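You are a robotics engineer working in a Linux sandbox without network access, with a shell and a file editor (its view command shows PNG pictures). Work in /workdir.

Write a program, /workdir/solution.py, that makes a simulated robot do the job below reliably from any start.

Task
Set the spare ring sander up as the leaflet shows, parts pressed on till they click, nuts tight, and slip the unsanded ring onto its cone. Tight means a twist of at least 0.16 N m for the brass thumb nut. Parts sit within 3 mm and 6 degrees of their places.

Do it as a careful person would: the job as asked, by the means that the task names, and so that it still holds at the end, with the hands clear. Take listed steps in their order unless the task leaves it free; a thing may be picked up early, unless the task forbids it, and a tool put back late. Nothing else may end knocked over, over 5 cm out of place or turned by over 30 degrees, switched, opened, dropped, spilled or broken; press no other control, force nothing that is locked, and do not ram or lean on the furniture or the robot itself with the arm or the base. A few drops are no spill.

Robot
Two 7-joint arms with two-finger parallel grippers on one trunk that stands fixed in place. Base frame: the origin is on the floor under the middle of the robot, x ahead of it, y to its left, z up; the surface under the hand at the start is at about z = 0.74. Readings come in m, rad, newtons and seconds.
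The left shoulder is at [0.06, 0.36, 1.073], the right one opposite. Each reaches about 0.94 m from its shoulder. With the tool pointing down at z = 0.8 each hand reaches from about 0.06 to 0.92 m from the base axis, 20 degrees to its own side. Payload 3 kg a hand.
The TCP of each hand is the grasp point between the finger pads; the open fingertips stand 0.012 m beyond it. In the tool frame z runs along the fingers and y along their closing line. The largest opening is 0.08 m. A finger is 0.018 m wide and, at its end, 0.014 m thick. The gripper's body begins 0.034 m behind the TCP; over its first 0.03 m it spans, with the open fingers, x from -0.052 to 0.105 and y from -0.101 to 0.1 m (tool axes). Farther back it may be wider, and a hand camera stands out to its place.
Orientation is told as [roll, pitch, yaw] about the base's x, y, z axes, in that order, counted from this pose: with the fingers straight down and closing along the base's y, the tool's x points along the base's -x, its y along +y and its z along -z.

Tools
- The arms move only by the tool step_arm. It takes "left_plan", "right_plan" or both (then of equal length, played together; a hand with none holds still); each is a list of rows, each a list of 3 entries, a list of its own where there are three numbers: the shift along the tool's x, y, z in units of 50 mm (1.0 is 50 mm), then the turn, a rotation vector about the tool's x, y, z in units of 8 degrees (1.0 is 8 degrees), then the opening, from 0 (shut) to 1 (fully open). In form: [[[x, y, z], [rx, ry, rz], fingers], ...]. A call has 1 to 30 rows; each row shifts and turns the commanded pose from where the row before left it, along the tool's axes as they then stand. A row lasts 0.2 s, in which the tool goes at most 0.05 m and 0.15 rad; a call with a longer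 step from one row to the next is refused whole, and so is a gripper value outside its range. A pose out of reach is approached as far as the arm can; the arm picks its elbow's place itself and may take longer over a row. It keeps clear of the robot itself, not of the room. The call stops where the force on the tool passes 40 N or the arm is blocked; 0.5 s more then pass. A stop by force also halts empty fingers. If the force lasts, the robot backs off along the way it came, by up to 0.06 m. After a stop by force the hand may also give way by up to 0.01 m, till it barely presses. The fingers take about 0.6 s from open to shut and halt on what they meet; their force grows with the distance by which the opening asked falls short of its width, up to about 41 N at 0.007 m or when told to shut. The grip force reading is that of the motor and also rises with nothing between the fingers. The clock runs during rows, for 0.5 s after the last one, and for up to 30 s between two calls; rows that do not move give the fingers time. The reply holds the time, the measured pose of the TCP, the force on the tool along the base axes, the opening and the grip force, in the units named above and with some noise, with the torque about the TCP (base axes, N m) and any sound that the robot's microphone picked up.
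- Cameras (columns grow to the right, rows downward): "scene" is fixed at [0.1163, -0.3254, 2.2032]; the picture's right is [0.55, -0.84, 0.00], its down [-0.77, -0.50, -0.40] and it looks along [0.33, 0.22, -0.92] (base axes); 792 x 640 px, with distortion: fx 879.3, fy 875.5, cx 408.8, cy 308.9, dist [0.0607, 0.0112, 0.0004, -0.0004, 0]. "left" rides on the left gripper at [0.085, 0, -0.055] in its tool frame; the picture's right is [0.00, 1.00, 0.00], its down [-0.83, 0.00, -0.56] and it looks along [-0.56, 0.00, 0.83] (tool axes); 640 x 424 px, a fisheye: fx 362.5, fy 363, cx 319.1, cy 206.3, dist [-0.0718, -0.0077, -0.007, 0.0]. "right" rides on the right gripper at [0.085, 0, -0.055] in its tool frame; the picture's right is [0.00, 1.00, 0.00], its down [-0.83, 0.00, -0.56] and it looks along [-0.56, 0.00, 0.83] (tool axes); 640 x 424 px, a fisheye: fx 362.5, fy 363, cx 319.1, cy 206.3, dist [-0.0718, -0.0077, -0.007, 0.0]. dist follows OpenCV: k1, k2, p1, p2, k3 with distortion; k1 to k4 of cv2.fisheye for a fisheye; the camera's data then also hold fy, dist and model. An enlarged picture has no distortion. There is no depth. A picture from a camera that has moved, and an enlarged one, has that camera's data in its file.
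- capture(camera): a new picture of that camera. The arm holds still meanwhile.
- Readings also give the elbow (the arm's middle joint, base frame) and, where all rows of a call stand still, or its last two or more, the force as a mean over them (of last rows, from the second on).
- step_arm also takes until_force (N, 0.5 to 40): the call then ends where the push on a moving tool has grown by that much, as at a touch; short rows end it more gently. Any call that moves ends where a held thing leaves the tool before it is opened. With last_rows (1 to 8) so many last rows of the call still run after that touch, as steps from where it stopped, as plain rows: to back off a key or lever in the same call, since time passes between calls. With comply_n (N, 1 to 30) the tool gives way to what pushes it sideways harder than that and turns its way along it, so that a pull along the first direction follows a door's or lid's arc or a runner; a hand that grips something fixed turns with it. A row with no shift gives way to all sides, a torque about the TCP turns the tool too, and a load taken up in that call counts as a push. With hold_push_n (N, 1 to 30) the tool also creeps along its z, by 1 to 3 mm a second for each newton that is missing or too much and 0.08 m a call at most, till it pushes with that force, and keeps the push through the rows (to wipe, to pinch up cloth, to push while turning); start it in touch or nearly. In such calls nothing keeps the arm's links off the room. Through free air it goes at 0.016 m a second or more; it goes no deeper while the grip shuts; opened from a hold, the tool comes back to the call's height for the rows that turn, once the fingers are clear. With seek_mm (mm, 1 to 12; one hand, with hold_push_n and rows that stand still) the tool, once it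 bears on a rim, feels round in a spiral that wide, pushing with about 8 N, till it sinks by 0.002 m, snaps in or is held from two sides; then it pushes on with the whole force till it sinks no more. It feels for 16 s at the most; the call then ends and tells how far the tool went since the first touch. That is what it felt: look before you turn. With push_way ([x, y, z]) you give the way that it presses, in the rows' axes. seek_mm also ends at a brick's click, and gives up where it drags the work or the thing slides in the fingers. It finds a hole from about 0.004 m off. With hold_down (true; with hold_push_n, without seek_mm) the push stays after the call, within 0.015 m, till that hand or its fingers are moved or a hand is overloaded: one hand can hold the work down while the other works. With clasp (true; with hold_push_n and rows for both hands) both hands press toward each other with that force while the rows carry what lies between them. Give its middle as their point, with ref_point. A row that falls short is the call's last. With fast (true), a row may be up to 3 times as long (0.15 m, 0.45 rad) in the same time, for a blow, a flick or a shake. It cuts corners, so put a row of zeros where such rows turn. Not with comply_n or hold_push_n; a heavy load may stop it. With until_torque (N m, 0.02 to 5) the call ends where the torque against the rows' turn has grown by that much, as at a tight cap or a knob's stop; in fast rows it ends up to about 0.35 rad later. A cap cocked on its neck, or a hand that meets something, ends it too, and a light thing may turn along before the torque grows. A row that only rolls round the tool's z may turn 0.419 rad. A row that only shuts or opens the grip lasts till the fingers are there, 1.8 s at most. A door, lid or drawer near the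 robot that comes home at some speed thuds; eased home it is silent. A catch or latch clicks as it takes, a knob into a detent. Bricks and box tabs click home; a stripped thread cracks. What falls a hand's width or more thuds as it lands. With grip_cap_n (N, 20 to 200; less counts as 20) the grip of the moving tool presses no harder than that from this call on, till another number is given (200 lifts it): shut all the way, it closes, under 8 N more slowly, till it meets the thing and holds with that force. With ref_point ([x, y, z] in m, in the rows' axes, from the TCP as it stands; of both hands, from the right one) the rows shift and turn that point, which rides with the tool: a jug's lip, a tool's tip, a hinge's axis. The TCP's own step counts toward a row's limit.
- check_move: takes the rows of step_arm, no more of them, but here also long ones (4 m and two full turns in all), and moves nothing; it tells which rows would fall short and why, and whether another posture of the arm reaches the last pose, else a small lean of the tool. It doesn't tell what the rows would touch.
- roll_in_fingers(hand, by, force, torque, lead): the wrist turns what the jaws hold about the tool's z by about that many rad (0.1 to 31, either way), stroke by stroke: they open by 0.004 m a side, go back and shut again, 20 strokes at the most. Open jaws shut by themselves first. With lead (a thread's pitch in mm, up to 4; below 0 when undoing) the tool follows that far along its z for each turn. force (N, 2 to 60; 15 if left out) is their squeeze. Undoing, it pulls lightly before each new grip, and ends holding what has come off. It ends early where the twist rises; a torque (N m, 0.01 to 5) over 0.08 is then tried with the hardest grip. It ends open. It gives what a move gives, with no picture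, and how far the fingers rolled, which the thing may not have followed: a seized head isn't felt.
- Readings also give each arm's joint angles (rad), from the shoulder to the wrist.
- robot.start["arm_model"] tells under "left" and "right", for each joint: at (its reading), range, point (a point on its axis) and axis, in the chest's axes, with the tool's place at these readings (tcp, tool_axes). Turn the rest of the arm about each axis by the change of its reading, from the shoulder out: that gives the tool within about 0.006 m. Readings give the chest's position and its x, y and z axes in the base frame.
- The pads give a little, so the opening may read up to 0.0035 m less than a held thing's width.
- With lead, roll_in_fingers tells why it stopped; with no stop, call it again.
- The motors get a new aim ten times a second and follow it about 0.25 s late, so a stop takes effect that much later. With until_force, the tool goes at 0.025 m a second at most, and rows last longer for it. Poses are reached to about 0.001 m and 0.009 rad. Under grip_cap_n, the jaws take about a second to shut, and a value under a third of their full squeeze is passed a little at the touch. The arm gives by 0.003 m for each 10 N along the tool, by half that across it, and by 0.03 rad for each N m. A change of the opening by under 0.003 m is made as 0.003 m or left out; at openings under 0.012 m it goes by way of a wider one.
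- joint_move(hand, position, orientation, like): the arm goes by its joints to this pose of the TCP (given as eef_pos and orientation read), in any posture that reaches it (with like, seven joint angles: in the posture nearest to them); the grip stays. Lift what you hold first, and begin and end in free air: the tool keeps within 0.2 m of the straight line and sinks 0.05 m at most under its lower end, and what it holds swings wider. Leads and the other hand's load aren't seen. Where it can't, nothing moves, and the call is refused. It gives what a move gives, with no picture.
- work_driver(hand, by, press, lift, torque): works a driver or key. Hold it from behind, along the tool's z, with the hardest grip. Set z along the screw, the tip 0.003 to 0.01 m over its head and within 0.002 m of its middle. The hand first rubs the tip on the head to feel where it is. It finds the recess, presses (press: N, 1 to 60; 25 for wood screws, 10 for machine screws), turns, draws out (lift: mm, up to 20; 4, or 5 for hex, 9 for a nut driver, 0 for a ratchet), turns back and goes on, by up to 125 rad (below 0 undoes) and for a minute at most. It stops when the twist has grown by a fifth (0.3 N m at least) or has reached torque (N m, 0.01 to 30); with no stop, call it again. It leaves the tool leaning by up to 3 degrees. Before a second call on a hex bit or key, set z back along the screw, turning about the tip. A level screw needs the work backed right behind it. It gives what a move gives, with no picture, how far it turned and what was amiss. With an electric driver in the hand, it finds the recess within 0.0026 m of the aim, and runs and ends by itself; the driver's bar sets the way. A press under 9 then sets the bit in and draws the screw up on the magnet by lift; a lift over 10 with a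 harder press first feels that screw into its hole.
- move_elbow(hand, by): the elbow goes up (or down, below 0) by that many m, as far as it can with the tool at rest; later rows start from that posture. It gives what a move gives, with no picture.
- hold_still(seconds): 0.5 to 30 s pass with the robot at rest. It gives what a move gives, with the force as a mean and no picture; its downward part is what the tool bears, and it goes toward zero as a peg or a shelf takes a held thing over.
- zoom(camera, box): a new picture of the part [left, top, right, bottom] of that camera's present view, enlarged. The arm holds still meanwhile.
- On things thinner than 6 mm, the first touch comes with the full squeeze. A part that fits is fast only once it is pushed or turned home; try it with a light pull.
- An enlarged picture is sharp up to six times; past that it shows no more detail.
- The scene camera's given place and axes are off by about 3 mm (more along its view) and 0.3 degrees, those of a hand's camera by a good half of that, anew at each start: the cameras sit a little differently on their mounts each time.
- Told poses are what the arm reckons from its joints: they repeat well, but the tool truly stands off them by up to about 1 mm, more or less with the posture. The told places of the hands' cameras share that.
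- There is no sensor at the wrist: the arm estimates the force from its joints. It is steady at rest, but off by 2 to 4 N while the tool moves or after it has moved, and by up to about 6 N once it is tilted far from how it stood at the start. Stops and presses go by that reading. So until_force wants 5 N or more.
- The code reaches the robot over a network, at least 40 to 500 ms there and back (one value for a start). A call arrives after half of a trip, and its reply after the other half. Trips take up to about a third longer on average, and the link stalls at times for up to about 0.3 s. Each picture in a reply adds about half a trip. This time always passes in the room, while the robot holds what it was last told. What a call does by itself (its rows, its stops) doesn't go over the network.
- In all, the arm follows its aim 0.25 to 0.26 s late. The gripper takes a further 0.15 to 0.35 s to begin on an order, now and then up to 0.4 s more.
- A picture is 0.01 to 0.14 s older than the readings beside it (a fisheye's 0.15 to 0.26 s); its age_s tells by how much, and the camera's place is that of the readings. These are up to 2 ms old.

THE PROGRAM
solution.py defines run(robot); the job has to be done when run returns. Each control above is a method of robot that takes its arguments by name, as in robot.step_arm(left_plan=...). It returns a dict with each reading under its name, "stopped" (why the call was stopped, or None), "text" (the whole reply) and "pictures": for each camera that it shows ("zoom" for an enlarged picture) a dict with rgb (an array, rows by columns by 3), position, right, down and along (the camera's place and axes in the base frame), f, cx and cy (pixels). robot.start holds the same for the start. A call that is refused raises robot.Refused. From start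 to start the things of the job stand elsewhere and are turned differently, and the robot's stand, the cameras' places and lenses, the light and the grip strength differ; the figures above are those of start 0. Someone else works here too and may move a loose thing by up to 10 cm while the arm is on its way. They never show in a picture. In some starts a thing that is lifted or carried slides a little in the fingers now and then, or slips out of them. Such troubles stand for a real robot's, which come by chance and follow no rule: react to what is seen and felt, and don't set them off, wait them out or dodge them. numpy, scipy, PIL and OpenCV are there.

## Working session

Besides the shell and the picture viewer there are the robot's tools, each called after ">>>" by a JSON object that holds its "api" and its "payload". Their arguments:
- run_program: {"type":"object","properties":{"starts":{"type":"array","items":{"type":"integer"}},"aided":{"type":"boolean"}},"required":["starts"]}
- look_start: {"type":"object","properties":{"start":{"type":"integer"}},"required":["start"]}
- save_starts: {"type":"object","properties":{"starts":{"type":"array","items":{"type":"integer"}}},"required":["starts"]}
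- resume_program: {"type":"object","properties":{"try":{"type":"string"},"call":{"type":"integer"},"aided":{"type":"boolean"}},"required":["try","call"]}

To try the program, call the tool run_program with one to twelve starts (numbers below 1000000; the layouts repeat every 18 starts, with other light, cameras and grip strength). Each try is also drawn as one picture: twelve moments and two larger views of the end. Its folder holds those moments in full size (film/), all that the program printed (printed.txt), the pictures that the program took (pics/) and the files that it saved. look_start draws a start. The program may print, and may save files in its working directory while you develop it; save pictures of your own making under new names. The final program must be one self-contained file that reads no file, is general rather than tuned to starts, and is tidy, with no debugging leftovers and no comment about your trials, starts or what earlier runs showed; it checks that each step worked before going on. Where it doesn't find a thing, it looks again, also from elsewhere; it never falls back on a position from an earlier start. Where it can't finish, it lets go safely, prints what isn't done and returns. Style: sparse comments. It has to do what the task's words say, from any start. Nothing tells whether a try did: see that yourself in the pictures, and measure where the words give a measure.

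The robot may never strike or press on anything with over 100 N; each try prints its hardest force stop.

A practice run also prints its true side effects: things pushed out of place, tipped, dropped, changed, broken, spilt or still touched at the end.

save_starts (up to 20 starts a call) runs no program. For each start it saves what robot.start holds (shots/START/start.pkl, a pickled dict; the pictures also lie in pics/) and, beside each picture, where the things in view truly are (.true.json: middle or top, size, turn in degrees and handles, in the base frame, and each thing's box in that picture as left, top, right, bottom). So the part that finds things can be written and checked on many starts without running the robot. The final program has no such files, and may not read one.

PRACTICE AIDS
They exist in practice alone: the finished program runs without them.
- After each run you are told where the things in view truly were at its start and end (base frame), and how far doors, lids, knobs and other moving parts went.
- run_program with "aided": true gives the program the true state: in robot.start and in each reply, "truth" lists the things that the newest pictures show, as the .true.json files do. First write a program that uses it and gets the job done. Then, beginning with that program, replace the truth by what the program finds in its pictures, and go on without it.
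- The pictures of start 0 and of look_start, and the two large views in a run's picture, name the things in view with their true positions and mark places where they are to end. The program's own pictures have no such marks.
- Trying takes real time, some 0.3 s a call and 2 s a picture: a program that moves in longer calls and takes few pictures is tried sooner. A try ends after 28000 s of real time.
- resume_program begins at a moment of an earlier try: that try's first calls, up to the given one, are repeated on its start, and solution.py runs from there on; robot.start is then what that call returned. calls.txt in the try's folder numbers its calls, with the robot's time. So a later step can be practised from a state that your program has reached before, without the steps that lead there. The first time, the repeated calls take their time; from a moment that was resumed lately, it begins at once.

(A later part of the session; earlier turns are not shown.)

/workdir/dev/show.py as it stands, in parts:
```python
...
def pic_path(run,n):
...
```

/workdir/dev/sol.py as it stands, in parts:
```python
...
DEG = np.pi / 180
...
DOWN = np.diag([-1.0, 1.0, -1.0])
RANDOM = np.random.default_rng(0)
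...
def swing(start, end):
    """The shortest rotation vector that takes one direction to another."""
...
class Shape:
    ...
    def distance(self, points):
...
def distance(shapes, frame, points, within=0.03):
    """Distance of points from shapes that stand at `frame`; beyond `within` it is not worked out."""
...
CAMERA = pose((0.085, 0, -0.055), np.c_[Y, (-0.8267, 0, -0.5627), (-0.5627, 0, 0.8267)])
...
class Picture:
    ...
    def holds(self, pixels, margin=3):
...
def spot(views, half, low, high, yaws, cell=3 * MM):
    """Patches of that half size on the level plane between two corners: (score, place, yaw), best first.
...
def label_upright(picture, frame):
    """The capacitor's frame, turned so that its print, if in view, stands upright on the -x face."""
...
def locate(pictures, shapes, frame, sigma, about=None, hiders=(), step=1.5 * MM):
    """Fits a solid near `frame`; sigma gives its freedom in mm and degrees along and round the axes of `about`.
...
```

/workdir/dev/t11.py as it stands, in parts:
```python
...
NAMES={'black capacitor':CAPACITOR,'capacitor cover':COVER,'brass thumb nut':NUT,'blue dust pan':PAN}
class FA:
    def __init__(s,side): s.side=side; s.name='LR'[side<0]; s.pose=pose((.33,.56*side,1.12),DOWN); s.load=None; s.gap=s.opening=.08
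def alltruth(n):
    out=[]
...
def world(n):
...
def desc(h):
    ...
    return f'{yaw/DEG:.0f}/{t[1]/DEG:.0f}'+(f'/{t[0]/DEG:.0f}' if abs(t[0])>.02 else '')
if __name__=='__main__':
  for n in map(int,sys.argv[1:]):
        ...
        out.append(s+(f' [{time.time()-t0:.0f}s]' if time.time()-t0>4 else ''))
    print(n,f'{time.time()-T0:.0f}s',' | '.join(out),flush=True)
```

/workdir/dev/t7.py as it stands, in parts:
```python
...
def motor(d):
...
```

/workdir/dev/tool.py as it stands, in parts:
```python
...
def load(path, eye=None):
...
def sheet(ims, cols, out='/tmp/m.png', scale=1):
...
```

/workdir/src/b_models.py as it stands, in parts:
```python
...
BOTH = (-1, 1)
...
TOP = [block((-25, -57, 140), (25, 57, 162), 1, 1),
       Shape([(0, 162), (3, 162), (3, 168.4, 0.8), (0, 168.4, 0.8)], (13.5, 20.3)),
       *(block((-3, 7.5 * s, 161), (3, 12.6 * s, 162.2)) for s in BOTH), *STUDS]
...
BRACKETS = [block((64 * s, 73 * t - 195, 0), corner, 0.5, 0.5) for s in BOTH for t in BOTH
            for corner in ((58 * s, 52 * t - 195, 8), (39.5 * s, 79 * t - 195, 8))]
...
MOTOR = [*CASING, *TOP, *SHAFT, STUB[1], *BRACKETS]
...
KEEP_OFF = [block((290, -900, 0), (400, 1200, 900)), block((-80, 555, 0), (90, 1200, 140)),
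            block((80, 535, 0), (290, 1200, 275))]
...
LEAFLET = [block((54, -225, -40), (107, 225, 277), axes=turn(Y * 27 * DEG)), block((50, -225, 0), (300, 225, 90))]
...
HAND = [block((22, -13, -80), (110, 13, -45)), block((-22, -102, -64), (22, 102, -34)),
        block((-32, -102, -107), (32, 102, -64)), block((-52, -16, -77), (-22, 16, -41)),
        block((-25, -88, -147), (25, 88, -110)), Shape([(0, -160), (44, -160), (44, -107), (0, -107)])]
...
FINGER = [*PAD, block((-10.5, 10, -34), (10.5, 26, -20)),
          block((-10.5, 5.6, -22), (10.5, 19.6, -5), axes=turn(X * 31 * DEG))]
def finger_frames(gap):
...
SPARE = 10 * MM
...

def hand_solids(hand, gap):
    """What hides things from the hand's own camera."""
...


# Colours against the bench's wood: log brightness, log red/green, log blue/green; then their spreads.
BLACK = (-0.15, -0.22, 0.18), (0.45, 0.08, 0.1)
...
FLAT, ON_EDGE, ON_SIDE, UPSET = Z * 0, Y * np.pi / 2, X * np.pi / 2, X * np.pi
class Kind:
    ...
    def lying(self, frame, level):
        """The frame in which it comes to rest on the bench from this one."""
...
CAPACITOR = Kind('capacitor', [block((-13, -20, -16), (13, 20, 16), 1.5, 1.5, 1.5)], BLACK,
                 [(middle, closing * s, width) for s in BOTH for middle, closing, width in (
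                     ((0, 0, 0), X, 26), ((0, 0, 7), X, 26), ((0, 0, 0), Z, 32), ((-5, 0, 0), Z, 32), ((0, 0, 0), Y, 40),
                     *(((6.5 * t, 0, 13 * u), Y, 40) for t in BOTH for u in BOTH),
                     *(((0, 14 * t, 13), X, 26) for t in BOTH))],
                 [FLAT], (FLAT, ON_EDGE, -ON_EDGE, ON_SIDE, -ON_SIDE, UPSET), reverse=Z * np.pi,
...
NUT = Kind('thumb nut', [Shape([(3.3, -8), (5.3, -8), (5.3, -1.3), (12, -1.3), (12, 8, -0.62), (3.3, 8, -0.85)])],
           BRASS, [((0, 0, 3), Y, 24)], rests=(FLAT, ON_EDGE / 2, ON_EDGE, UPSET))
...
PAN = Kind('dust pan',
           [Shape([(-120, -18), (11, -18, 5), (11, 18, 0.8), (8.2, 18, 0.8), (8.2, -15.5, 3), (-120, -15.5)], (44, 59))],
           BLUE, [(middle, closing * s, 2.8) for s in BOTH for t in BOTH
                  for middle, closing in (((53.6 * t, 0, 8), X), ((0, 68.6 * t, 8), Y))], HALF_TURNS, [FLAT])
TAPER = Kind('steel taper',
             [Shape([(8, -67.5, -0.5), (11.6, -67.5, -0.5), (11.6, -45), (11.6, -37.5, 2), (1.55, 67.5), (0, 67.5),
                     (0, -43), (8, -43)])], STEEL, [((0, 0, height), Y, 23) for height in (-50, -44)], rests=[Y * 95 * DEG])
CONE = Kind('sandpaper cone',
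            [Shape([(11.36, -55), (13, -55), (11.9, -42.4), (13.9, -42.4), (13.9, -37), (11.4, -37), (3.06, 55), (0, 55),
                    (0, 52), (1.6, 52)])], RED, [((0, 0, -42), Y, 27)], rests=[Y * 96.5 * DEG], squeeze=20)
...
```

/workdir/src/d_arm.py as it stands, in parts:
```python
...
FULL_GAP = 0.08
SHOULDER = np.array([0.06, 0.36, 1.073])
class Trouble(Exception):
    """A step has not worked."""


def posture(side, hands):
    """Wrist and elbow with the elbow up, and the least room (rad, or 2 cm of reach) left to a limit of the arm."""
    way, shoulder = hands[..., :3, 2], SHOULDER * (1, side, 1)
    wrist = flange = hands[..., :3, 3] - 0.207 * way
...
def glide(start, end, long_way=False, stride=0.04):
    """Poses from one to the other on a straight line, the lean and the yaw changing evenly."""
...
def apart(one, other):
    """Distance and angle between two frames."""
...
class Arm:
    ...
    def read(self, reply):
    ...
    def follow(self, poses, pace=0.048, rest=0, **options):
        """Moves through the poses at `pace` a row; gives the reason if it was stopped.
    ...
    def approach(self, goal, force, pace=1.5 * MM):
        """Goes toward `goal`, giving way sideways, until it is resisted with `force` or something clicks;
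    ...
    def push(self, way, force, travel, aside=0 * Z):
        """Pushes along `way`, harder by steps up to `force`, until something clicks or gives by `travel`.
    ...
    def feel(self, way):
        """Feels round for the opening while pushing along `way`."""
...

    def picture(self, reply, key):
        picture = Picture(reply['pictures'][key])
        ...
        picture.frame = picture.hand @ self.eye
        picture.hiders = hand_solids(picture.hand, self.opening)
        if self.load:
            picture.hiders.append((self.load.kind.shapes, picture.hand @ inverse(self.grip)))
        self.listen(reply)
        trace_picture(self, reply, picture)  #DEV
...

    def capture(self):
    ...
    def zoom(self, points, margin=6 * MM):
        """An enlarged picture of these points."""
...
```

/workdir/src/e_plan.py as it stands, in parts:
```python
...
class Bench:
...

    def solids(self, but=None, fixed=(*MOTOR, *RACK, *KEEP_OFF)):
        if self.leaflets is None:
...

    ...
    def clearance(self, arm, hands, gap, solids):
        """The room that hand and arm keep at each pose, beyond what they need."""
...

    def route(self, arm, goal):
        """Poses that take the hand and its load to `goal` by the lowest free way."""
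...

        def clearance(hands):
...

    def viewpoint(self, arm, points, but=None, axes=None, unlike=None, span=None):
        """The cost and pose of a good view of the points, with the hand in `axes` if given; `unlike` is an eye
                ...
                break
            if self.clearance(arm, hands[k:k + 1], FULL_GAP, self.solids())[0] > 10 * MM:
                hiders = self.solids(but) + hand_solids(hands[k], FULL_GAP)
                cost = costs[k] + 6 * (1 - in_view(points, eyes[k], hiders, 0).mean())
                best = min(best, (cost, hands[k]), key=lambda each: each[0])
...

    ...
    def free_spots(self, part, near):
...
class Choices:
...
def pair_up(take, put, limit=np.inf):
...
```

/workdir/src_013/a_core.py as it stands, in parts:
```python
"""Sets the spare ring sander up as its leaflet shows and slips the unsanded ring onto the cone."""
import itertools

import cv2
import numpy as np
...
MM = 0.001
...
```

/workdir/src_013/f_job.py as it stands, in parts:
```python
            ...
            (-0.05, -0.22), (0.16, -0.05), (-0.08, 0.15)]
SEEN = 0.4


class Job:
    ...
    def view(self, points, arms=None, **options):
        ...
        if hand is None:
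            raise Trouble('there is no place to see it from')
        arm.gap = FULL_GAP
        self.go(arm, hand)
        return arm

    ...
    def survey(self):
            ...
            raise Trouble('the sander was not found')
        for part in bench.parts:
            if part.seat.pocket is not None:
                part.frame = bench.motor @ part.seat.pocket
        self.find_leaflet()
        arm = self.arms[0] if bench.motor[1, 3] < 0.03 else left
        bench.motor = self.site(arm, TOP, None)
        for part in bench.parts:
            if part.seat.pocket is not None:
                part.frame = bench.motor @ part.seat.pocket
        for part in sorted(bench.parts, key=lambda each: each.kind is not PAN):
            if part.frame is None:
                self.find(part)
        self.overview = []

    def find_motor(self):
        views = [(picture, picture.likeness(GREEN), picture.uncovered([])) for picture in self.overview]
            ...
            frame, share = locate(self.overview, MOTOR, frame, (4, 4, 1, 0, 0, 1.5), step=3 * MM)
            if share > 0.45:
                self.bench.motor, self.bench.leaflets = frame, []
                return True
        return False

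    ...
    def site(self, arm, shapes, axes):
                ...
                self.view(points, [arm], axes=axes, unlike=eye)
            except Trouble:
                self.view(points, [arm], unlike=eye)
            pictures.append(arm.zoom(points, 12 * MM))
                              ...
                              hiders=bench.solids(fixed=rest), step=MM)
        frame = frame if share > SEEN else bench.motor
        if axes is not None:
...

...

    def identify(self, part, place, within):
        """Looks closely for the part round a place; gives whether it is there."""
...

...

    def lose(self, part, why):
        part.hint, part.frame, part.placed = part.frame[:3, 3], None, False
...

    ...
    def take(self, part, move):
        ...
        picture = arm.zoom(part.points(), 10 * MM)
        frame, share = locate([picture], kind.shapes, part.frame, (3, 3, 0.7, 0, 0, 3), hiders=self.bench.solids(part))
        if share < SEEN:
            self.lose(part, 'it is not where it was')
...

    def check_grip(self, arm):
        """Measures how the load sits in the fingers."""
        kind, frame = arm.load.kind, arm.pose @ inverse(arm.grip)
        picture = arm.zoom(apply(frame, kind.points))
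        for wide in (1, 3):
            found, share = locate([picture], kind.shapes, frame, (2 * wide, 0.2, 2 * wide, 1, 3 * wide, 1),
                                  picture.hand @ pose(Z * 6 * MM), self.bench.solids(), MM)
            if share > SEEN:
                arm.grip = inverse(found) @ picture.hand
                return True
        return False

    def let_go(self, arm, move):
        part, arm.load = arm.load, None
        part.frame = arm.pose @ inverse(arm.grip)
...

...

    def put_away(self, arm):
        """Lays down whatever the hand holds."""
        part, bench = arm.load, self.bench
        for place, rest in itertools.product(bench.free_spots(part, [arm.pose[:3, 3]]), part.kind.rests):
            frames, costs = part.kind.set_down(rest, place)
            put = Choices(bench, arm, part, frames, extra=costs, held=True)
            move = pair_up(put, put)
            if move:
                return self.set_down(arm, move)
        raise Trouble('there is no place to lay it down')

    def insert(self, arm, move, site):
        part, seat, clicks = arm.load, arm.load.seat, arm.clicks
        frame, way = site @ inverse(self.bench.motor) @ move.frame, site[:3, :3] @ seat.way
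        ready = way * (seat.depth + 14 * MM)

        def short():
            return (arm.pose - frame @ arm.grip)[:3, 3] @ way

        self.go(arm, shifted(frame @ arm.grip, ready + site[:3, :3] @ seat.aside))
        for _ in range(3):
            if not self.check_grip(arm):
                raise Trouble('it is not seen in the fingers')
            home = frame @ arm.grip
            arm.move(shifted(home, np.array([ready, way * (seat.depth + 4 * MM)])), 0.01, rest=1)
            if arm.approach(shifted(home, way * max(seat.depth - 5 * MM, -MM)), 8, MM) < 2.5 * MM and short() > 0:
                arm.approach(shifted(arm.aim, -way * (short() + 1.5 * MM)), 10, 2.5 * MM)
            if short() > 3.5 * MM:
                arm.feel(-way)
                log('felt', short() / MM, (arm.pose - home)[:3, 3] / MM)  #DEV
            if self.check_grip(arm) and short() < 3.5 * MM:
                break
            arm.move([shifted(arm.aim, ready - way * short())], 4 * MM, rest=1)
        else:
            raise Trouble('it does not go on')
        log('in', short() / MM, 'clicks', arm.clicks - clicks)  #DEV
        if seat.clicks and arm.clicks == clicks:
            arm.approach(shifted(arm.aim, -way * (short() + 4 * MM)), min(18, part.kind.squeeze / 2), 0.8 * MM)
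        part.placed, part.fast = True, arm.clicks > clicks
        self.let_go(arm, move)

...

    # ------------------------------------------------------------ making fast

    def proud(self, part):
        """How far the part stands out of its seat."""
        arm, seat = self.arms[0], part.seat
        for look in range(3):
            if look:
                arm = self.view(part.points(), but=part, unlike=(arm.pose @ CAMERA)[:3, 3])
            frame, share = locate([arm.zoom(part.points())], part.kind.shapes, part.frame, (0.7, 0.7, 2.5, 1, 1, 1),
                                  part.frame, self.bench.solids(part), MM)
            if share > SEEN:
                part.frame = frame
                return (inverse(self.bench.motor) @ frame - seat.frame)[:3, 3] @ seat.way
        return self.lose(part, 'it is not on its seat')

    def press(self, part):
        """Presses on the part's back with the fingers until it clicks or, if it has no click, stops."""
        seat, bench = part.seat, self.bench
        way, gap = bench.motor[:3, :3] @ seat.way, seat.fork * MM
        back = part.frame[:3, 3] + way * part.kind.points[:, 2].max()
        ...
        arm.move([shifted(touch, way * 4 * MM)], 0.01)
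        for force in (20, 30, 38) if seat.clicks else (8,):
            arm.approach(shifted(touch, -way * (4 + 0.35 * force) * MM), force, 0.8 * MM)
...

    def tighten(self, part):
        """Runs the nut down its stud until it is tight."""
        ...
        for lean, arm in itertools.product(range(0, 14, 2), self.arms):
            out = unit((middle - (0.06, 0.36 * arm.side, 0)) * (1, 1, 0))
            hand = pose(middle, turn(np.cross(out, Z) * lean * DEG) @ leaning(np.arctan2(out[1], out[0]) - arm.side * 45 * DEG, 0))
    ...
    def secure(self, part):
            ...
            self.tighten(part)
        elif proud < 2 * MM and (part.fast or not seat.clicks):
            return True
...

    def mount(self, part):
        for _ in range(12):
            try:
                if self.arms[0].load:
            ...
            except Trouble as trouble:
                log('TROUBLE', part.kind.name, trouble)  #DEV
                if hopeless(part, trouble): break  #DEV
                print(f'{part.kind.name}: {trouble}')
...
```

```bash
cd /workdir && python - <<'EOF'
import re
p='src/f_job.py'; s=open(p).read()
def sub(old,new,cnt=1):
    global s
    assert s.count(old)==cnt,(s.count(old),old)
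    s=s.replace(old,new)
def between(a,b,new):
    global s
    i=s.index(a); j=s.index(b,i)
    s=s[:i]+new+s[j:]

sub('SEEN = 0.4\n','''# Shares of a thing's edges that a picture has to show.
FAINT, FAIR, CLEAR = 0.4, 0.55, 0.66
''')
between('        for part in bench.parts:\n            if part.seat.pocket is not None:\n                part.frame = bench.motor @ part.seat.pocket\n        self.find_leaflet()','    def find_motor','''        self.find_leaflet()
        site = self.site(self.arms[0] if bench.motor[1, 3] < 0.03 else left, TOP, None)
        bench.place_motor(pose(np.r_[site[:2, 3], bench.level], site[:3, :3]))
        for part in sorted(bench.parts, key=lambda each: each.kind is not PAN):
            if part.frame is None:
                self.find(part)
        self.overview = []

''')
sub('''            if share > 0.45:
                self.bench.motor, self.bench.leaflets = frame, []
''','''            if share > 0.45:
                self.bench.place_motor(frame)
''')
sub('frame = frame if share > SEEN else bench.motor','frame = frame if share > FAINT else bench.motor')
between('    def identify(','    def lose(','''    def identify(self, part, place, arms=None):
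        """Looks closely for the part round a place; gives the share of its edges seen and its frame."""
        kind, bench = part.kind, self.bench
        size = length(kind.points, axis=1).max()
        around = np.r_[place[:2], bench.level + 0.015] + np.vstack(circle((0, 0, 0), max(size, 0.02)))
        arm = self.view(around, arms, but=part, span=max(0.2, 0.08 + size))
        found = self.candidates(part, [arm.capture()], place - 0.04, place + 0.04)
        log('local', [(score, frame[:2, 3] / MM) for score, frame in found[:3]])  #DEV
        if not found:
            return 0, None
        starts = [frame for _, frame in found if apart(frame, found[0][1])[0] < 0.015 + size / 2]
        if kind in (TAPER, CONE, NUT):
            starts += [pose(frame[:3, 3], turn(Z * np.pi) @ frame[:3, :3]) for frame in starts if abs(frame[2, 2]) < 0.9]
        picture = arm.zoom(apply(starts[0], kind.points), 15 * MM)
        fits = [locate([picture], kind.shapes, frame, (2 + size / MM / 8,) * 2 + (0.5, 0, 0, 8), hiders=bench.solids(part))
                for frame in starts]
        frame, share = max(fits, key=lambda each: each[1])
        return share, label_upright(picture, frame) if kind is CAPACITOR else frame

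    def sightings(self, part, arms):
        """Looks round the bench, from the part's last place outward; yields (share, frame) for each likely spot."""
        bench, tried = self.bench, []
        stations = [bench.motor @ (*station, 0, 1) for station in STATIONS]
        if part.hint is not None:
            stations = [part.hint, *sorted(stations, key=lambda each: length(each[:2] - part.hint[:2]))]
        for station in [None] * bool(self.overview) + stations:
            if station is not None:
                points = np.r_[station[:2], bench.level + 0.01] + np.vstack(circle((0, 0, 0), 0.06))
                with suppress(OutOfSight):
                    self.overview.append(self.view(points, arms, but=part, span=0.3).capture())
            found = self.candidates(part, self.overview, bench.motor[:3, 3] - (0.45, 0.62, 0), bench.motor[:3, 3] + (0.26, 0.52, 0))
            log('spots', station, [(score, frame[:2, 3] / MM) for score, frame in found[:3]])  #DEV
            for score, frame in found:
                if score > 0.25 and bench.open_ground(frame) and all(length(frame[:2, 3] - each) > 0.04 for each in tried):
                    tried.append(frame[:2, 3])
                    with suppress(OutOfSight):
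                        yield self.identify(part, frame[:3, 3], arms)

    def find(self, part, arms=None):
        log('== find', part.kind.name)  #DEV
        best = FAINT + 0.05, None
        if part.hint is not None:
            self.overview = []
        for sighting in self.sightings(part, arms):
            best = max(best, sighting, key=lambda each: each[0])
            if best[0] > CLEAR:
                break
        part.share, part.frame = best
        if part.frame is None:
            raise Trouble('it was not found')

''')
sub("raise Trouble('there is no place to see it from')","raise OutOfSight('there is no place to see it from')")
sub('''            except Trouble:
                self.view(points, [arm], unlike=eye)''','''            except OutOfSight:
                self.view(points, [arm], unlike=eye)''')
sub('''        arm.gap = FULL_GAP
        self.go(arm, hand)''','''        arm.gap = arm.gap if arm.load else FULL_GAP
        self.go(arm, hand)''')
sub('''(3, 3, 0.7, 0, 0, 3), hiders=self.bench.solids(part))
        if share < SEEN:''','''(3, 3, 0.5, 0, 0, 3), hiders=self.bench.solids(part))
        if share < min(FAIR, part.share - 0.15):''')
between('    def check_grip(','    def let_go(','''    def check_grip(self, arm):
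        """Measures how the load sits in the fingers."""
        kind, frame = arm.load.kind, arm.pose @ inverse(arm.grip)
        picture = arm.zoom(apply(frame, kind.points))
        picture.hiders.pop()
        best = FAINT, frame
        for wide in (1, 3):
            if best[0] < CLEAR:
                found, share = locate([picture], kind.shapes, frame, (1.5 * wide, 0.3, 1.5 * wide, 1, 3 * wide, 1),
                                      picture.hand @ pose(Z * 6 * MM), self.bench.solids(), MM)
                best = max(best, (share - 0.03 * (wide - 1), found), key=lambda each: each[0])
        arm.grip = inverse(best[1]) @ picture.hand

''')
between('    def put_away(','    # ------------------------------------------------------------ making fast','''    def put_away(self, arm):
        """Lays down whatever the hand holds; long parts go back into the rack."""
        part, kind, bench = arm.load, arm.load.kind, self.bench
        self.check_grip(arm)
        if kind in (TAPER, CONE):
            put = Choices(bench, arm, part, bench.motor @ part.seat.pocket @ kind.twins, held=True)
            if move := pair_up(put, put):
                self.set_down(arm, move)
                part.frame = move.frame
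                return
        spots = bench.free_spots(part, [arm.pose[:3, 3]])
        for lift, rest, place in itertools.product((0, 3 * MM, 7 * MM), kind.rests, spots):
            frames, costs = kind.set_down(rest, place + Z * lift)
            put = Choices(bench, arm, part, frames, extra=costs[:, None], held=True)
            if move := pair_up(put, put):
                self.set_down(arm, move)
                return
        raise Trouble('there is no place to lay it down')

    def insert(self, arm, move, site):
        part, seat, clicks = arm.load, arm.load.seat, arm.clicks
        frame, way = site @ inverse(self.bench.motor) @ move.frame, site[:3, :3] @ seat.way
        ready, enough = way * (seat.depth + 14 * MM), seat.detent + 2.5 * MM

        def short():
            return (arm.pose - frame @ arm.grip)[:3, 3] @ way

        self.go(arm, shifted(frame @ arm.grip, ready + site[:3, :3] @ seat.aside))
        for _ in range(3):
            self.check_grip(arm)
            home = frame @ arm.grip
            arm.move(shifted(home, np.array([ready, way * (seat.depth + 4 * MM)])), 0.01, rest=1)
            entered = arm.approach(shifted(home, way * max(seat.depth - 5 * MM, -MM)), 8, MM) < 2.5 * MM
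            for attempt in range(3):
                if (entered or attempt) and short() > 0 and arm.clicks == clicks:
                    arm.approach(shifted(arm.aim, -way * (short() + 1.5 * MM)), 10, 2.5 * MM)
                if short() < enough or attempt == 2:
                    break
                arm.feel(-way)
                log('felt', short() / MM, (arm.pose - home)[:3, 3] / MM)  #DEV
            self.check_grip(arm)
            if short() < enough or arm.clicks > clicks:
                break
            arm.move([shifted(arm.aim, ready - way * short())], 4 * MM, rest=1)
        else:
            self.sites = []
            raise Trouble('it does not go on')
        log('in', short() / MM, 'clicks', arm.clicks - clicks)  #DEV
        if seat.detent and arm.clicks == clicks and part.kind is not CONE:
            arm.push(-way, 23, seat.detent + 4 * MM)
        part.site, part.presses, part.placed, part.fast = site, 0, True, arm.clicks > clicks
        self.let_go(arm, move)

    def carry(self, part):
        move = plan(self.bench, self.arms, part)
        if not move:
            return self.rake(part)
        arm = move.arm
        log('== carry', part.kind.name, arm.name, describe(move.source[0]), '>', describe(move.target[0]), move.seated, move.cost)  #DEV
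        site = move.seated and self.site(arm, part.seat.site, move.target[0, :3, :3])
        if self.take(part, move):
            self.insert(arm, move, site) if move.seated else self.set_down(arm, move)

    def rake(self, part):
        """Draws a part that no hand can get at into the open, with the steel taper."""
        bench = self.bench
        taper = next(each for each in bench.parts if each.kind is TAPER)
        move = not (taper.placed or taper is part) and rake_grip(bench, self.arms, taper, part)
        if not move:
            raise Trouble('the hand cannot get at it')
        arm = move.arm
        log('== rake', part.kind.name, arm.name, describe(move.source[0]))  #DEV
        if not self.take(taper, move):
            return
        for _ in range(6):
            self.check_grip(arm)
            above, start, end, shift = rake_stroke(bench, arm, arm.grip, part)[1] or (None,) * 4
            if above is None:
                break
            log('stroke', describe(start), (part.frame - bench.motor)[:2, 3] / MM, shift[:2] / MM)  #DEV
            self.go(arm, above)
            if arm.approach(start, 5, 4 * MM) < 3 * MM:
                arm.follow([end], 4 * MM, rest=1, until_force=8)
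            part.hint, part.frame = part.frame[:3, 3] + shift, None
            back = shifted(arm.aim, -unit(shift) * 6 * MM)
            arm.move([back, shifted(back, (above - start)[:3, 3])], 0.01, rest=1)
            self.find(part, [arm])
            if plan(bench, self.arms, part):
                break
        self.put_away(arm)

''')
between('    def proud(','    def press(','''    def proud(self, part):
        """How far the part stands out of its seat."""
        arm, seat, best = self.arms[0], part.seat, (FAINT, None)
        for look in range(3):
            if best[0] > FAIR:
                break
            if look:
                arm = self.view(part.points(), but=part, unlike=(arm.pose @ CAMERA)[:3, 3])
            frame, share = locate([arm.zoom(part.points())], part.kind.shapes, part.frame, (0.7, 0.7, 2.5, 1, 1, 1),
                                  part.frame, self.bench.solids(part), MM)
            best = max(best, (share, frame), key=lambda each: each[0])
        if best[1] is None:
            self.lose(part, 'it is not on its seat')
        part.frame = best[1]
        return (inverse(part.site) @ part.frame - seat.frame)[:3, 3] @ seat.way

''')
between('        for force in (20, 30, 38)','    def tighten(','''        arm.approach(shifted(touch, -way * 5 * MM), 6 if seat.detent else 9, MM)
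        if seat.detent and arm.clicks == clicks:
            off = (part.site @ seat.frame)[:3, 3] - back
            arm.push(-way, 35, seat.detent + 12 * MM, (off - way * (off @ way)) * (part.kind in (TAPER, CONE)))
        part.presses, part.fast = part.presses + 1, part.fast or arm.clicks > clicks
        arm.move([ready, shifted(ready, Z * 0.04)], 0.01, rest=1)

''')
sub("out = unit((middle - (0.06, 0.36 * arm.side, 0)) * (1, 1, 0))","out = unit((middle - arm.shoulder) * (1, 1, 0))")
between('        elif proud < 2 * MM and','    def mount(','''        elif part.fast and proud < 4 * MM:
            return True
        elif proud < 2.5 * MM + part.presses * 0.5 * MM and (not seat.detent or part.presses > 2 and proud < MM):
            return True
        elif seat.fork is None or (part.kind is CAPACITOR and part.presses > 1 and proud > 2 * MM):
            part.placed = False
        else:
            self.press(part)
        return False

''')
sub('''        for _ in range(12):
            try:''','''        for _ in range(20):
            try:''')
sub('''                if part.frame is None:
                    self.find(part)
                if not part.placed:
                    self.carry(part)
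''','''                for lost in self.bench.parts:
                    if lost.frame is None:
                        self.find(lost)
                if not part.placed:
                    self.carry(part)
''')
sub("                log('TROUBLE', part.kind.name, trouble)  #DEV\n","                log('TROUBLE', part.kind.name, trouble); dump(self)  #DEV\n")
open(p,'w').write(s)

p='src/a_core.py'; s=open(p).read()
sub('import itertools\n','import itertools\nfrom contextlib import suppress\n')
open(p,'w').write(s)
p='src/d_arm.py'; s=open(p).read()
sub('''    """A step has not worked."""
''','''    """A step has not worked."""


class OutOfSight(Trouble):
    """No camera can be brought to see a place."""
''')
open(p,'w').write(s)
p='src/z_dev.py'; s=open(p).read()
s+='''def dump(job):  #DEV
    import pickle; b = job.bench  #DEV
    pickle.dump(dict(motor=b.motor, leaflets=b.leaflets, frames=[p.frame for p in b.parts], goal=STATE.get('goal'), arms=[dict(name=a.name, side=a.side, aim=a.aim, pose=a.pose, gap=a.gap, opening=a.opening, load=a.load and b.parts.index(a.load), grip=a.grip, width=a.width) for a in job.arms]), open(f"state{STATE['t']:.0f}.pkl", 'wb'))  #DEV
'''
open(p,'w').write(s)
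EOF
grep -n "SEEN\|\.clicks\b" src/f_job.py | head -30
```

```text
253:        part, seat, clicks = arm.load, arm.load.seat, arm.clicks
267:                if (entered or attempt) and short() > 0 and arm.clicks == clicks:
274:            if short() < enough or arm.clicks > clicks:
280:        log('in', short() / MM, 'clicks', arm.clicks - clicks)  #DEV
281:        if seat.detent and arm.clicks == clicks and part.kind is not CONE:
283:        part.site, part.presses, part.placed, part.fast = site, 0, True, arm.clicks > clicks
357:        arm.gap, clicks = gap, arm.clicks
361:        if seat.detent and arm.clicks == clicks:
364:        part.presses, part.fast = part.presses + 1, part.fast or arm.clicks > clicks
```

```bash
cd /workdir && python - <<'EOF'
def sub(old,new,cnt=1):
    global s
    assert s.count(old)==cnt,(s.count(old),old)
    s=s.replace(old,new)
def between(a,b,new):
    global s
    i=s.index(a); j=s.index(b,i)
    s=s[:i]+new+s[j:]
p='src/d_arm.py'; s=open(p).read()
sub('''class OutOfSight(Trouble):
    """No camera can be brought to see a place."""''','''class NoWay(Trouble):
    """The hand cannot be brought to a place."""''')
open(p,'w').write(s)

p='src/f_job.py'; s=open(p).read()
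s=s.replace('OutOfSight','NoWay')
sub('''        for part in sorted(bench.parts, key=lambda each: each.kind is not PAN):
            if part.frame is None:
                self.find(part)
        self.overview = []
''','')
sub('''        if part.frame is None:
            raise Trouble('it was not found')''','''        if part.frame is None:
            self.overview = []
            raise Trouble(f'the {part.kind.name} was not found')''')
sub('for lost in self.bench.parts:','for lost in sorted(self.bench.parts, key=lambda each: each.kind is not PAN):')
sub('''            above, start, end, shift = rake_stroke(bench, arm, arm.grip, part)[1] or (None,) * 4
            if above is None:
                break
''','''            gain, stroke = rake_stroke(bench, arm, arm.grip, part)
            if not gain:
                break
            above, start, end, shift = stroke
''')
open(p,'w').write(s)

p='src/e_plan.py'; s=open(p).read()
sub('''    def solids(self, but=None''','''    def place_motor(self, frame):
        self.motor, self.leaflets = frame, self.leaflets or []
        for part in self.parts:
            if part.seat.pocket is not None:
                part.frame = frame @ part.seat.pocket

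    def open_ground(self, frame):
        """Whether a part can lie there, and is not a print on the leaflet or a thing of the other job."""
        return all(distance(shapes, at, frame[None, :3, 3])[0] > 8 * MM
                   for shapes, at in [(KEEP_OFF, self.motor), *((LEAFLET, each) for each in self.leaflets)])

    def solids(self, but=None''')
between('    def route(','    def viewpoint(','''    def laden(self, arm, hands, gap):
        """The same, with what the hand holds."""
        solids = self.solids()
        if not arm.load:
            return self.clearance(arm, hands, gap, solids)
        points = apply(hands @ inverse(arm.grip), arm.load.kind.points)
        return np.minimum(self.clearance(arm, hands, arm.opening, solids), self.room(points, 2 * MM, solids))

    def route(self, arm, goal):
        """Poses that take the hand and its load to `goal` by the lowest free way."""
        start, gap = arm.aim, max(arm.gap, arm.opening)
        STATE['goal'] = goal  #DEV

        def above(end, height, draw):
            home = unit((arm.shoulder - end[:3, 3]) * (1, 1, 0))
            return shifted(end, Z * max(0, height - end[2, 3]) + home * draw)

        def upright(end):
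            out = unit((end[:3, 3] - arm.shoulder) * (1, 1, 0))
            axes = turn(swing(end[:3, 2], -Z)) @ end[:3, :3]
            return pose(np.r_[(arm.shoulder + 0.5 * out)[:2], self.level + 0.32], axes)

        ends = np.array([start, goal])
        end_room, end_reach = self.laden(arm, ends, gap), posture(arm.side, ends)[2].min()
        vias = [[]] + [[above(start, height, draws[0]), above(goal, height, draws[1])]
                       for draws in ((0, 0), (0.06, 0), (0, 0.06), (0.1, 0.1), (0.22, 0.22))
                       for height in self.level + np.array([0.08, 0.13, 0.19, 0.26, 0.32, 0.4])]
        exits = [[end, end @ pose(-Z * 0.06), above(end, end[2, 3] + 0.08, 0), above(end, end[2, 3] + 0.04, 0.08)]
                 for end in ends]
        vias += [[out, upright(start), upright(goal), back] for out, back in itertools.product(*exits)]
        for wanted, via in itertools.product((10 * MM, 4 * MM, MM, -3 * MM), vias):
            for long_way in (False, True):
                corners = [start, *via, goal]
                legs = [(*pair, long_way and k == len(via) // 2) for k, pair in enumerate(zip(corners, corners[1:]))]
                hands = np.vstack([glide(*leg, stride=0.015) for leg in legs])
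                if posture(arm.side, hands)[2].min() < min(0, end_reach - 0.05):
                    continue
                away = length(hands[:, None, :3, 3] - ends[:, :3, 3], axis=-1)
                needed = np.minimum(wanted, (end_room + 0.15 * away).min(1) - MM)
                if all((self.laden(arm, hands[k::4], gap) >= needed[k::4]).all() for k in (2, 0, 1, 3) if k < len(hands)):
                    moves = [glide(*leg) for leg in legs if sum(apart(*leg[:2])) > 1e-4]
                    if wanted < 4 * MM or len(via) > 2: log('route', wanted / MM, len(via), long_way)  #DEV
                    return [hand for move in moves for hand in (*move, move[-1])] or [goal]
        raise NoWay('there is no free way for the hand')

''')
sub('''            if self.clearance(arm, hands[k:k + 1], FULL_GAP, self.solids())[0] > 10 * MM:
                hiders = self.solids(but) + hand_solids(hands[k], FULL_GAP)
''','''            if self.laden(arm, hands[k:k + 1], FULL_GAP)[0] > 10 * MM:
                hiders = self.solids(but) + arm.solids(hands[k], arm.opening if arm.load else FULL_GAP)
''')
sub("raise Trouble('the hand cannot get at it')","raise NoWay('the hand cannot get at it')")
s+='''

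def rake_stroke(bench, arm, grip, part):
    """The stroke with the taper that best frees the part: its gain, then the hand's poses above, at the start
    and at the end, and the part's shift."""
    others, points, middle = bench.solids(part), part.points() + Z * 3 * MM, part.frame[:3, 3]
    tall = bench.solids(part, (*MOTOR[:-len(BRACKETS)], *KEEP_OFF))

    def ease(places):
        room = np.min([distance(shapes, frame, places + Z * height, 0.1) for shapes, frame in tall for height in (0, 0.06)], 0)
        far = np.min([length(places - SHOULDER * (1, side, 1), axis=-1) for side in BOTH], 0)
        return room - np.maximum(0, far - 0.76)

    angles, spans = np.arange(0, 360, 15) * DEG, np.arange(9) * 0.01
    ways = unit(turn(angles[:, None] * Z) @ part.frame[:3, np.abs(part.frame[2, :3]).argmin()] * (1, 1, 0))
    shifts = ways[:, None] * spans[:, None]
    room = bench.room(points + shifts[:, :, None], 0, others, 4 * MM)
    gains = ease(middle + shifts) - ease(middle[None]) + 0.1 * spans
    gains *= np.cumprod(room > room[:, :1] - MM, 1) * (1 - 0.6 * (not part.kind.round) * np.sin(2 * angles)[:, None] ** 4)

    slants = np.array([FLAT, *(turn(Z * angle) @ X * slant * DEG for angle in angles[::2] for slant in (14, 28, 42, 56))])
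    axes = turn(slants) @ DOWN
    tips = pose(-67.5 * MM * axes[:, :, 2], axes)[:, None] @ TAPER.twins[::2] @ grip
    along, backs = np.arange(0, 136, 7.5) * MM, np.arange(0, 130, 3) * MM
    spines, radii = -axes[:, None, :, 2] * along[:, None], np.minimum(1.6 * MM + 0.096 * along, 11.6 * MM)
    tip = np.r_[middle[:2], bench.level + np.clip(middle[2] - bench.level, 7 * MM, 12 * MM)]
    for k in np.argsort(-gains, None):
        gain, shift = gains.flat[k], shifts.reshape(-1, 3)[k]
        if gain < 8 * MM:
            return 0, None
        way = unit(shift)
        touching = bench.room(tip + spines[:, None] - backs[:, None, None] * way, radii, [(part.kind.shapes, part.frame)]) < 3 * MM
        starts = tip - way * ((touching * backs).max(1, keepdims=True) + 4 * MM)
        path = starts[:, None] + np.linspace(0, 1, 5)[:, None] * (shift + 5 * MM * way)
        free = bench.room(path[:, :, None] + spines[:, None], radii, others).min(1) > 3 * MM
        path = np.concatenate([path[:, ::4] - 0.05 * axes[:, None, :, 2], path], 1)
        overhang = -axes[:, :, 2] @ way
        rows = np.flatnonzero(free & (overhang < 0.5))
        if not len(rows):
            continue
        hands = shifted(tips[rows, :, None], path[rows, None])
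        lean, reach = np.arccos(-hands[:, :, 0, 2, 2].clip(-1, 1)), posture(arm.side, hands)[2].min(2)
        costs = (length(slants[rows], axis=1) ** 2 + 2 * np.maximum(0, overhang[rows]))[:, None] + lean ** 2
        costs = np.where((lean < 64 * DEG) & (reach > 0.2), costs + 3 * np.maximum(0, 0.6 - reach), np.inf).ravel()
        for j in np.argsort(costs)[:30]:
            stroke = hands.reshape(-1, 7, 4, 4)[j]
            if costs[j] < np.inf and bench.clearance(arm, stroke, 23 * MM, bench.solids()).min() > 3 * MM:
                return gain, (*stroke[[0, 2, -1]], shift)
    return 0, None


def rake_grip(bench, arms, taper, part):
    """The move that takes the taper as nearly along the fingers as can be, with the arm that rakes best."""
    best = 0, None
    for arm in arms:
        take = Choices(bench, arm, taper, taper.frame @ TAPER.twins, extra=6 * (1 - TAPER.grips[:, 2, 2]))
        if move := pair_up(take, take):
            best = max(best, (rake_stroke(bench, arm, move.grip, part)[0], move), key=lambda each: each[0])
    return best[1]
'''
open(p,'w').write(s)

p='src/d_arm.py'; s=open(p).read()
sub('''        picture.hiders = hand_solids(picture.hand, self.opening)
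        if self.load:
            picture.hiders.append((self.load.kind.shapes, picture.hand @ inverse(self.grip)))
''','''        picture.hiders = self.solids(picture.hand, self.opening)
''')
sub('''    def picture(self, reply, key):''','''    def solids(self, hand, gap):
        """What hides things from the hand's own camera, the load last."""
        solids = [(HAND[1:2], hand), *((FINGER, hand @ frame) for frame in finger_frames(gap))]
        return solids + [(self.load.kind.shapes, hand @ inverse(self.grip))] if self.load else solids

    def picture(self, reply, key):''')
open(p,'w').write(s)
p='src/b_models.py'; s=open(p).read()
between('def hand_solids(','# Colours against','')
open(p,'w').write(s)
p='src/z_dev.py'; s=open(p).read()
s+='''def hand_solids(hand, gap): return [(HAND[1:2], hand), *((FINGER, hand @ frame) for frame in finger_frames(gap))]  #DEV
'''
open(p,'w').write(s)

p='dev/t11.py'; s=open(p).read()
between('class FA:','def alltruth','''class FA(Arm):
    def __init__(s,side): s.side=side; s.name='LR'[side<0]; s.aim=pose((.33,.56*side,1.12),DOWN); s.load=None; s.gap=s.opening=.08; s.shoulder=SHOULDER*(1,side,1)
    pose=property(lambda s:s.aim,lambda s,v:setattr(s,'aim',v))
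''')
between("if __name__=='__main__':",'\x00' if False else "    print(n,f'{time.time()-T0:.0f}s'",'''def rake(b,arms,p,noise=0):
    taper=b.parts[10]; m=rake_grip(b,arms,taper,p)
    if not m: raise Trouble('no rake')
    a=m.arm; s=f' RAKE {a.name}{desc(m.source[0])}'; home=taper.frame
    a.gap=a.opening=m.width+SPARE; b.route(a,m.source[-1]); a.pose=m.source[-1]; a.load=taper; a.grip=m.grip; a.width=a.opening=m.width; taper.frame=None
    for k in range(6):
        g,st=rake_stroke(b,a,a.grip,p)
        if not g: s+=' stuck'; break
        b.route(a,st[0]); a.pose=shifted(st[2],(st[0]-st[1])[:3,3])
        p.frame=pose(p.frame[:3,3]+st[3]+noise*RANDOM.normal(size=3)*(.006,.006,0),turn(Z*noise*RANDOM.normal()*.3)@p.frame[:3,:3])
        s+=f' {desc(st[1])}s{np.arccos(-(st[1]@inverse(a.grip))[2,2])/DEG:.0f}@{np.round((p.frame-b.motor)[:2,3]*1000)}'
        pts=p.frame[:3,3]+np.vstack(circle((0,0,0),.06)); c,h=b.viewpoint(a,pts,but=p,span=.3); b.route(a,h); a.pose=h; s+=f'v{c:.1f}'
        if plan(b,arms,p): break
    put=Choices(b,a,taper,home@TAPER.twins,held=True); m=pair_up(put,put); b.route(a,m.target[-1]); a.pose=m.target[-1]; a.load=None; taper.frame=home
    return s
if __name__=='__main__':
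  for n in map(int,sys.argv[1:]):
    b=world(n); arms=[FA(1),FA(-1)]; out=[]; T0=time.time()
    for p in b.parts:
        if p.frame is None: out.append(p.kind.name+' unknown'); p.frame=b.motor@p.seat.frame; continue
        if os.environ.get('LOOSE') and p.seat.pocket is not None: p.frame=b.motor@p.seat.frame; continue
        s=p.kind.name.split()[-1]+':'; t0=time.time()
        try:
            for k in range(6):
                m=plan(b,arms,p)
                if not m: s+=rake(b,arms,p,float(os.environ.get('NOISE',0))); continue
                a=m.arm; arms.sort(key=lambda x:x is not a)
                s+=f' {a.name}{desc(m.source[0])}>{desc(m.target[0])}'+('' if m.seated else f'@{(m.frame-b.motor)[:2,3]*100}'.replace(' ',''))+f'({m.cost:.1f})'
                a.gap=a.opening=m.width+SPARE; b.route(a,m.source[-1]); a.pose=m.source[-1]; a.load=p; a.grip=m.grip; a.opening=m.width; p.frame=None
                b.route(a,shifted(m.target[0],p.seat.way*(p.seat.depth+.014)+p.seat.aside) if m.seated else m.target[-1])
                a.load=None; a.pose=m.target[-1]; p.frame=m.frame if m.seated else p.kind.lying(m.frame,.74)
                if m.seated: break
            else: s+=' ENDLESS'
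        except Trouble as e:
            s+=f' TROUBLE {e}'; p.frame=b.motor@p.seat.frame
            for a in arms: a.load=None; a.pose=pose((.33,.56*a.side,1.12),DOWN)
            b.parts[10].frame=b.motor@b.parts[10].seat.pocket
        if p.kind is NUT: p.frame=shifted(p.frame,-Z*.006)
        out.append(s+(f' [{time.time()-t0:.0f}s]' if time.time()-t0>4 else ''))
''')
open(p,'w').write(s)
EOF
cd dev; (LOOSE=1 timeout 550 python t11.py 2 8 9 10 > /tmp/a.txt 2>&1 &) ; sleep 3; LOOSE=1 timeout 550 python t11.py 11 14 15 6 > /tmp/b.txt 2>&1; sleep 20; cat /tmp/a.txt /tmp/b.txt
```

```text
2 82s capacitor: TROUBLE no rake [54s] | cover: L-107/-20>-90/-20(0.4) | nut: RAKE L-90/-20 -0/28s42@[-80. 161.]v1.1 L-42/-0>0/-0(0.0) [27s] | nut: L91/-0>0/-0(0.0) | pan: R77/-0>90/-0(0.5)
8 178s capacitor: RAKE L-90/-20 -141/44/-15s28@[ 11. 164.]v2.5 -111/44/-15s28@[-65. 188.]v1.1 L-32/-10>180/-10@[-34.11.](0.1) L-90/50>-150/-30@[-34.11.](1.9) L-60/30>90/30(1.3) [175s] | cover: L-39/-20>-90/-20(0.8) | nut: L-155/-0>0/-0(0.0) | nut: L-15/10>-150/10(0.1) | pan: R24/-0>90/-0(0.5)
11 105s capacitor: RAKE L-90/-20 -108/31/-21s42@[-55. 138.]v1.2 L161/25>120/35@[-7.14.](2.6) TROUBLE there is no free way for the hand [102s] | cover: L-5/-0>-90/-0(0.0) | nut: L0/15>-150/15(0.2) | nut: L-85/-0>0/-0(0.0) | pan: R-19/0>-0/0(0.5)
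14 52s capacitor: L-28/-20>-90/60@[-4.41.](3.7) L-0/-0>-90/-0(0.0) | cover: RAKE L-90/-20 112/62/15s14@[ 98. 144.]v1.1 -141/44/-15s28@[ 68. 143.]v1.1 -108/31/-21s42@[-12. 139.]v1.2 -90/28s42@[-92. 134.]v1.1 -0/28s42@[-75. 213.]v1.1 L-72/-0>-90/-0(0.0) [47s] | nut: L-173/-0>0/-0(0.0) | nut: L-49/15>-150/15(0.2) | pan: R65/-0>90/-0(0.5)
15 33s capacitor: L-105/50>-120/-30@[-28.44.](2.8) L-30/35>90/35(1.3) [16s] | cover: L-68/-0>-90/-0(0.0) | nut: L-126/-0>0/-0(0.0) | nut: RAKE L-90/-20 85/57/8s14@[ 88. 196.]v1.0 L-137/-0>0/-0(0.0) [16s] | pan: R100/-0>90/-0(0.5)
6 53s capacitor: L-3/10>-60/10@[-34.8.](0.1) L-150/50>-150/-30@[-34.8.](2.7) L-60/30>90/30(1.3) [51s] | cover: L-16/-15>-90/-15(1.5) | nut: L0/10>-150/10(0.1) | nut: L47/5>165/5(0.0) | pan: R77/-0>90/-0(0.5)
```

```bash
cd /workdir/dev; cat /tmp/a.txt | cut -c1-600 | tail -2; grep -n "find capacitor$" -A12 ../runs/013_start2/log.txt | cut -c1-170 | head -30
```

```text
2 82s capacitor: TROUBLE no rake [54s] | cover: L-107/-20>-90/-20(0.4) | nut: RAKE L-90/-20 -0/28s42@[-80. 161.]v1.1 L-42/-0>0/-0(0.0) [27s] | nut: L91/-0>0/-0(0.0) | pan: R77/-0>90/-0(0.5)
8 178s capacitor: RAKE L-90/-20 -141/44/-15s28@[ 11. 164.]v2.5 -111/44/-15s28@[-65. 188.]v1.1 L-32/-10>180/-10@[-34.11.](0.1) L-90/50>-150/-30@[-34.11.](1.9) L-60/30>90/30(1.3) [175s] | cover: L-39/-20>-90/-20(0.8) | nut: L-155/-0>0/-0(0.0) | nut: L-15/10>-150/10(0.1) | pan: R24/-0>90/-0(0.5)
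13:56 == find capacitor
14-56 spots None [[0.27 [1005.4 103.5]] [0.27 [1005.4 103.5]] [0.25 [657.4 628.5]]]
15-67 spots [0.10 0.15] [[0.27 [882.4 157.5]] [0.27 [882.4 157.5]] [0.27 [1005.4 103.5]]]
16-71 spots [0.10 0.40] [[0.33 [999.4 100.5]] [0.33 [999.4 100.5]] [0.32 [1008.4 91.5]]]
17-80 local []
18-92 spots [-0.10 0.40] [[0.33 [999.4 100.5]] [0.33 [999.4 100.5]] [0.32 [1008.4 91.5]]]
19-97 spots [-0.30 0.25] [[0.33 [999.4 100.5]] [0.33 [999.4 100.5]] [0.32 [1008.4 91.5]]]
20-113 spots [-0.30 -0.05] [[0.33 [999.4 100.5]] [0.33 [999.4 100.5]] [0.32 [1008.4 91.5]]]
21-119 spots [-0.30 -0.35] [[0.33 [999.4 100.5]] [0.33 [999.4 100.5]] [0.32 [1008.4 91.5]]]
22-124 spots [-0.05 -0.50] [[0.33 [999.4 100.5]] [0.33 [999.4 100.5]] [0.32 [1008.4 91.5]]]
23-130 spots [-0.05 -0.22] [[0.33 [999.4 100.5]] [0.33 [999.4 100.5]] [0.32 [1008.4 91.5]]]
24-136 spots [0.16 -0.05] [[0.34 [879.4 157.5]] [0.34 [879.4 157.5]] [0.33 [999.4 100.5]]]
25-142 local [[0.48 [884.4 147.5]] [0.48 [884.4 147.5]] [0.42 [881.4 147.5]]]
```

```bash
cd /workdir/dev; rm -f /tmp/m.png; sed -n 25,34p ../runs/013_start2/log.txt | cut -c1-150; cat > /tmp/v.py <<'EOF'
import sys; sys.path.insert(0,'/workdir/dev')
from show import *
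F=fits('013_start2'); f=[f for f in F if f['name']=='capacitor'][0]; n=f['pics'][0]
ims=[cv2.imread(pic_path('013_start2',k)+'.png')[:,:,::-1] for k in (n-1,n)]
ims[0]=cv2.resize(ims[0],None,fx=1.5,fy=1.5)
sheet([(255*(i/255.)**.6).astype(np.uint8) for i in ims],2)
EOF
python /tmp/v.py; pgrep -fa t11
```

```text
142 local [[0.48 [884.4 147.5]] [0.48 [884.4 147.5]] [0.42 [881.4 147.5]]]
142 fit capacitor [57] share 0.45 moved [1.14 1.05 0.01] [0.00 0.00 -1.94] true-est [-6.59 -0.55 -5.69]
142 fit capacitor [57] share 0.46 moved [1.14 1.04 0.01] [0.00 0.00 -1.96] true-est [-6.58 -0.55 -5.69]
142 fit capacitor [57] share 0.50 moved [-0.16 1.47 -0.01] [0.00 0.00 1.72] true-est [-2.29 -0.98 -1.67]
142 fit capacitor [57] share 0.50 moved [-0.14 1.48 -0.01] [0.00 0.00 1.77] true-est [-2.30 -0.99 -1.67]
142 fit capacitor [57] share 0.84 moved [-1.96 1.56 -0.42] [0.00 0.00 -4.58] true-est [-0.49 -1.07 1.74]
142 fit capacitor [57] share 0.81 moved [-1.93 1.39 -0.29] [0.00 0.00 -4.03] true-est [-0.51 -0.89 1.61]
142 == find capacitor cover
142 spots None [[0.38 [924.4 628.5]] [0.38 [924.4 628.5]] [0.38 [927.4 628.5]]]
150 local [[0.44 [944.4 648.5]] [0.44 [944.4 648.5]] [0.43 [944.4 648.5]]]
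5850 timeout 550 python t11.py 2 8 9 10
```

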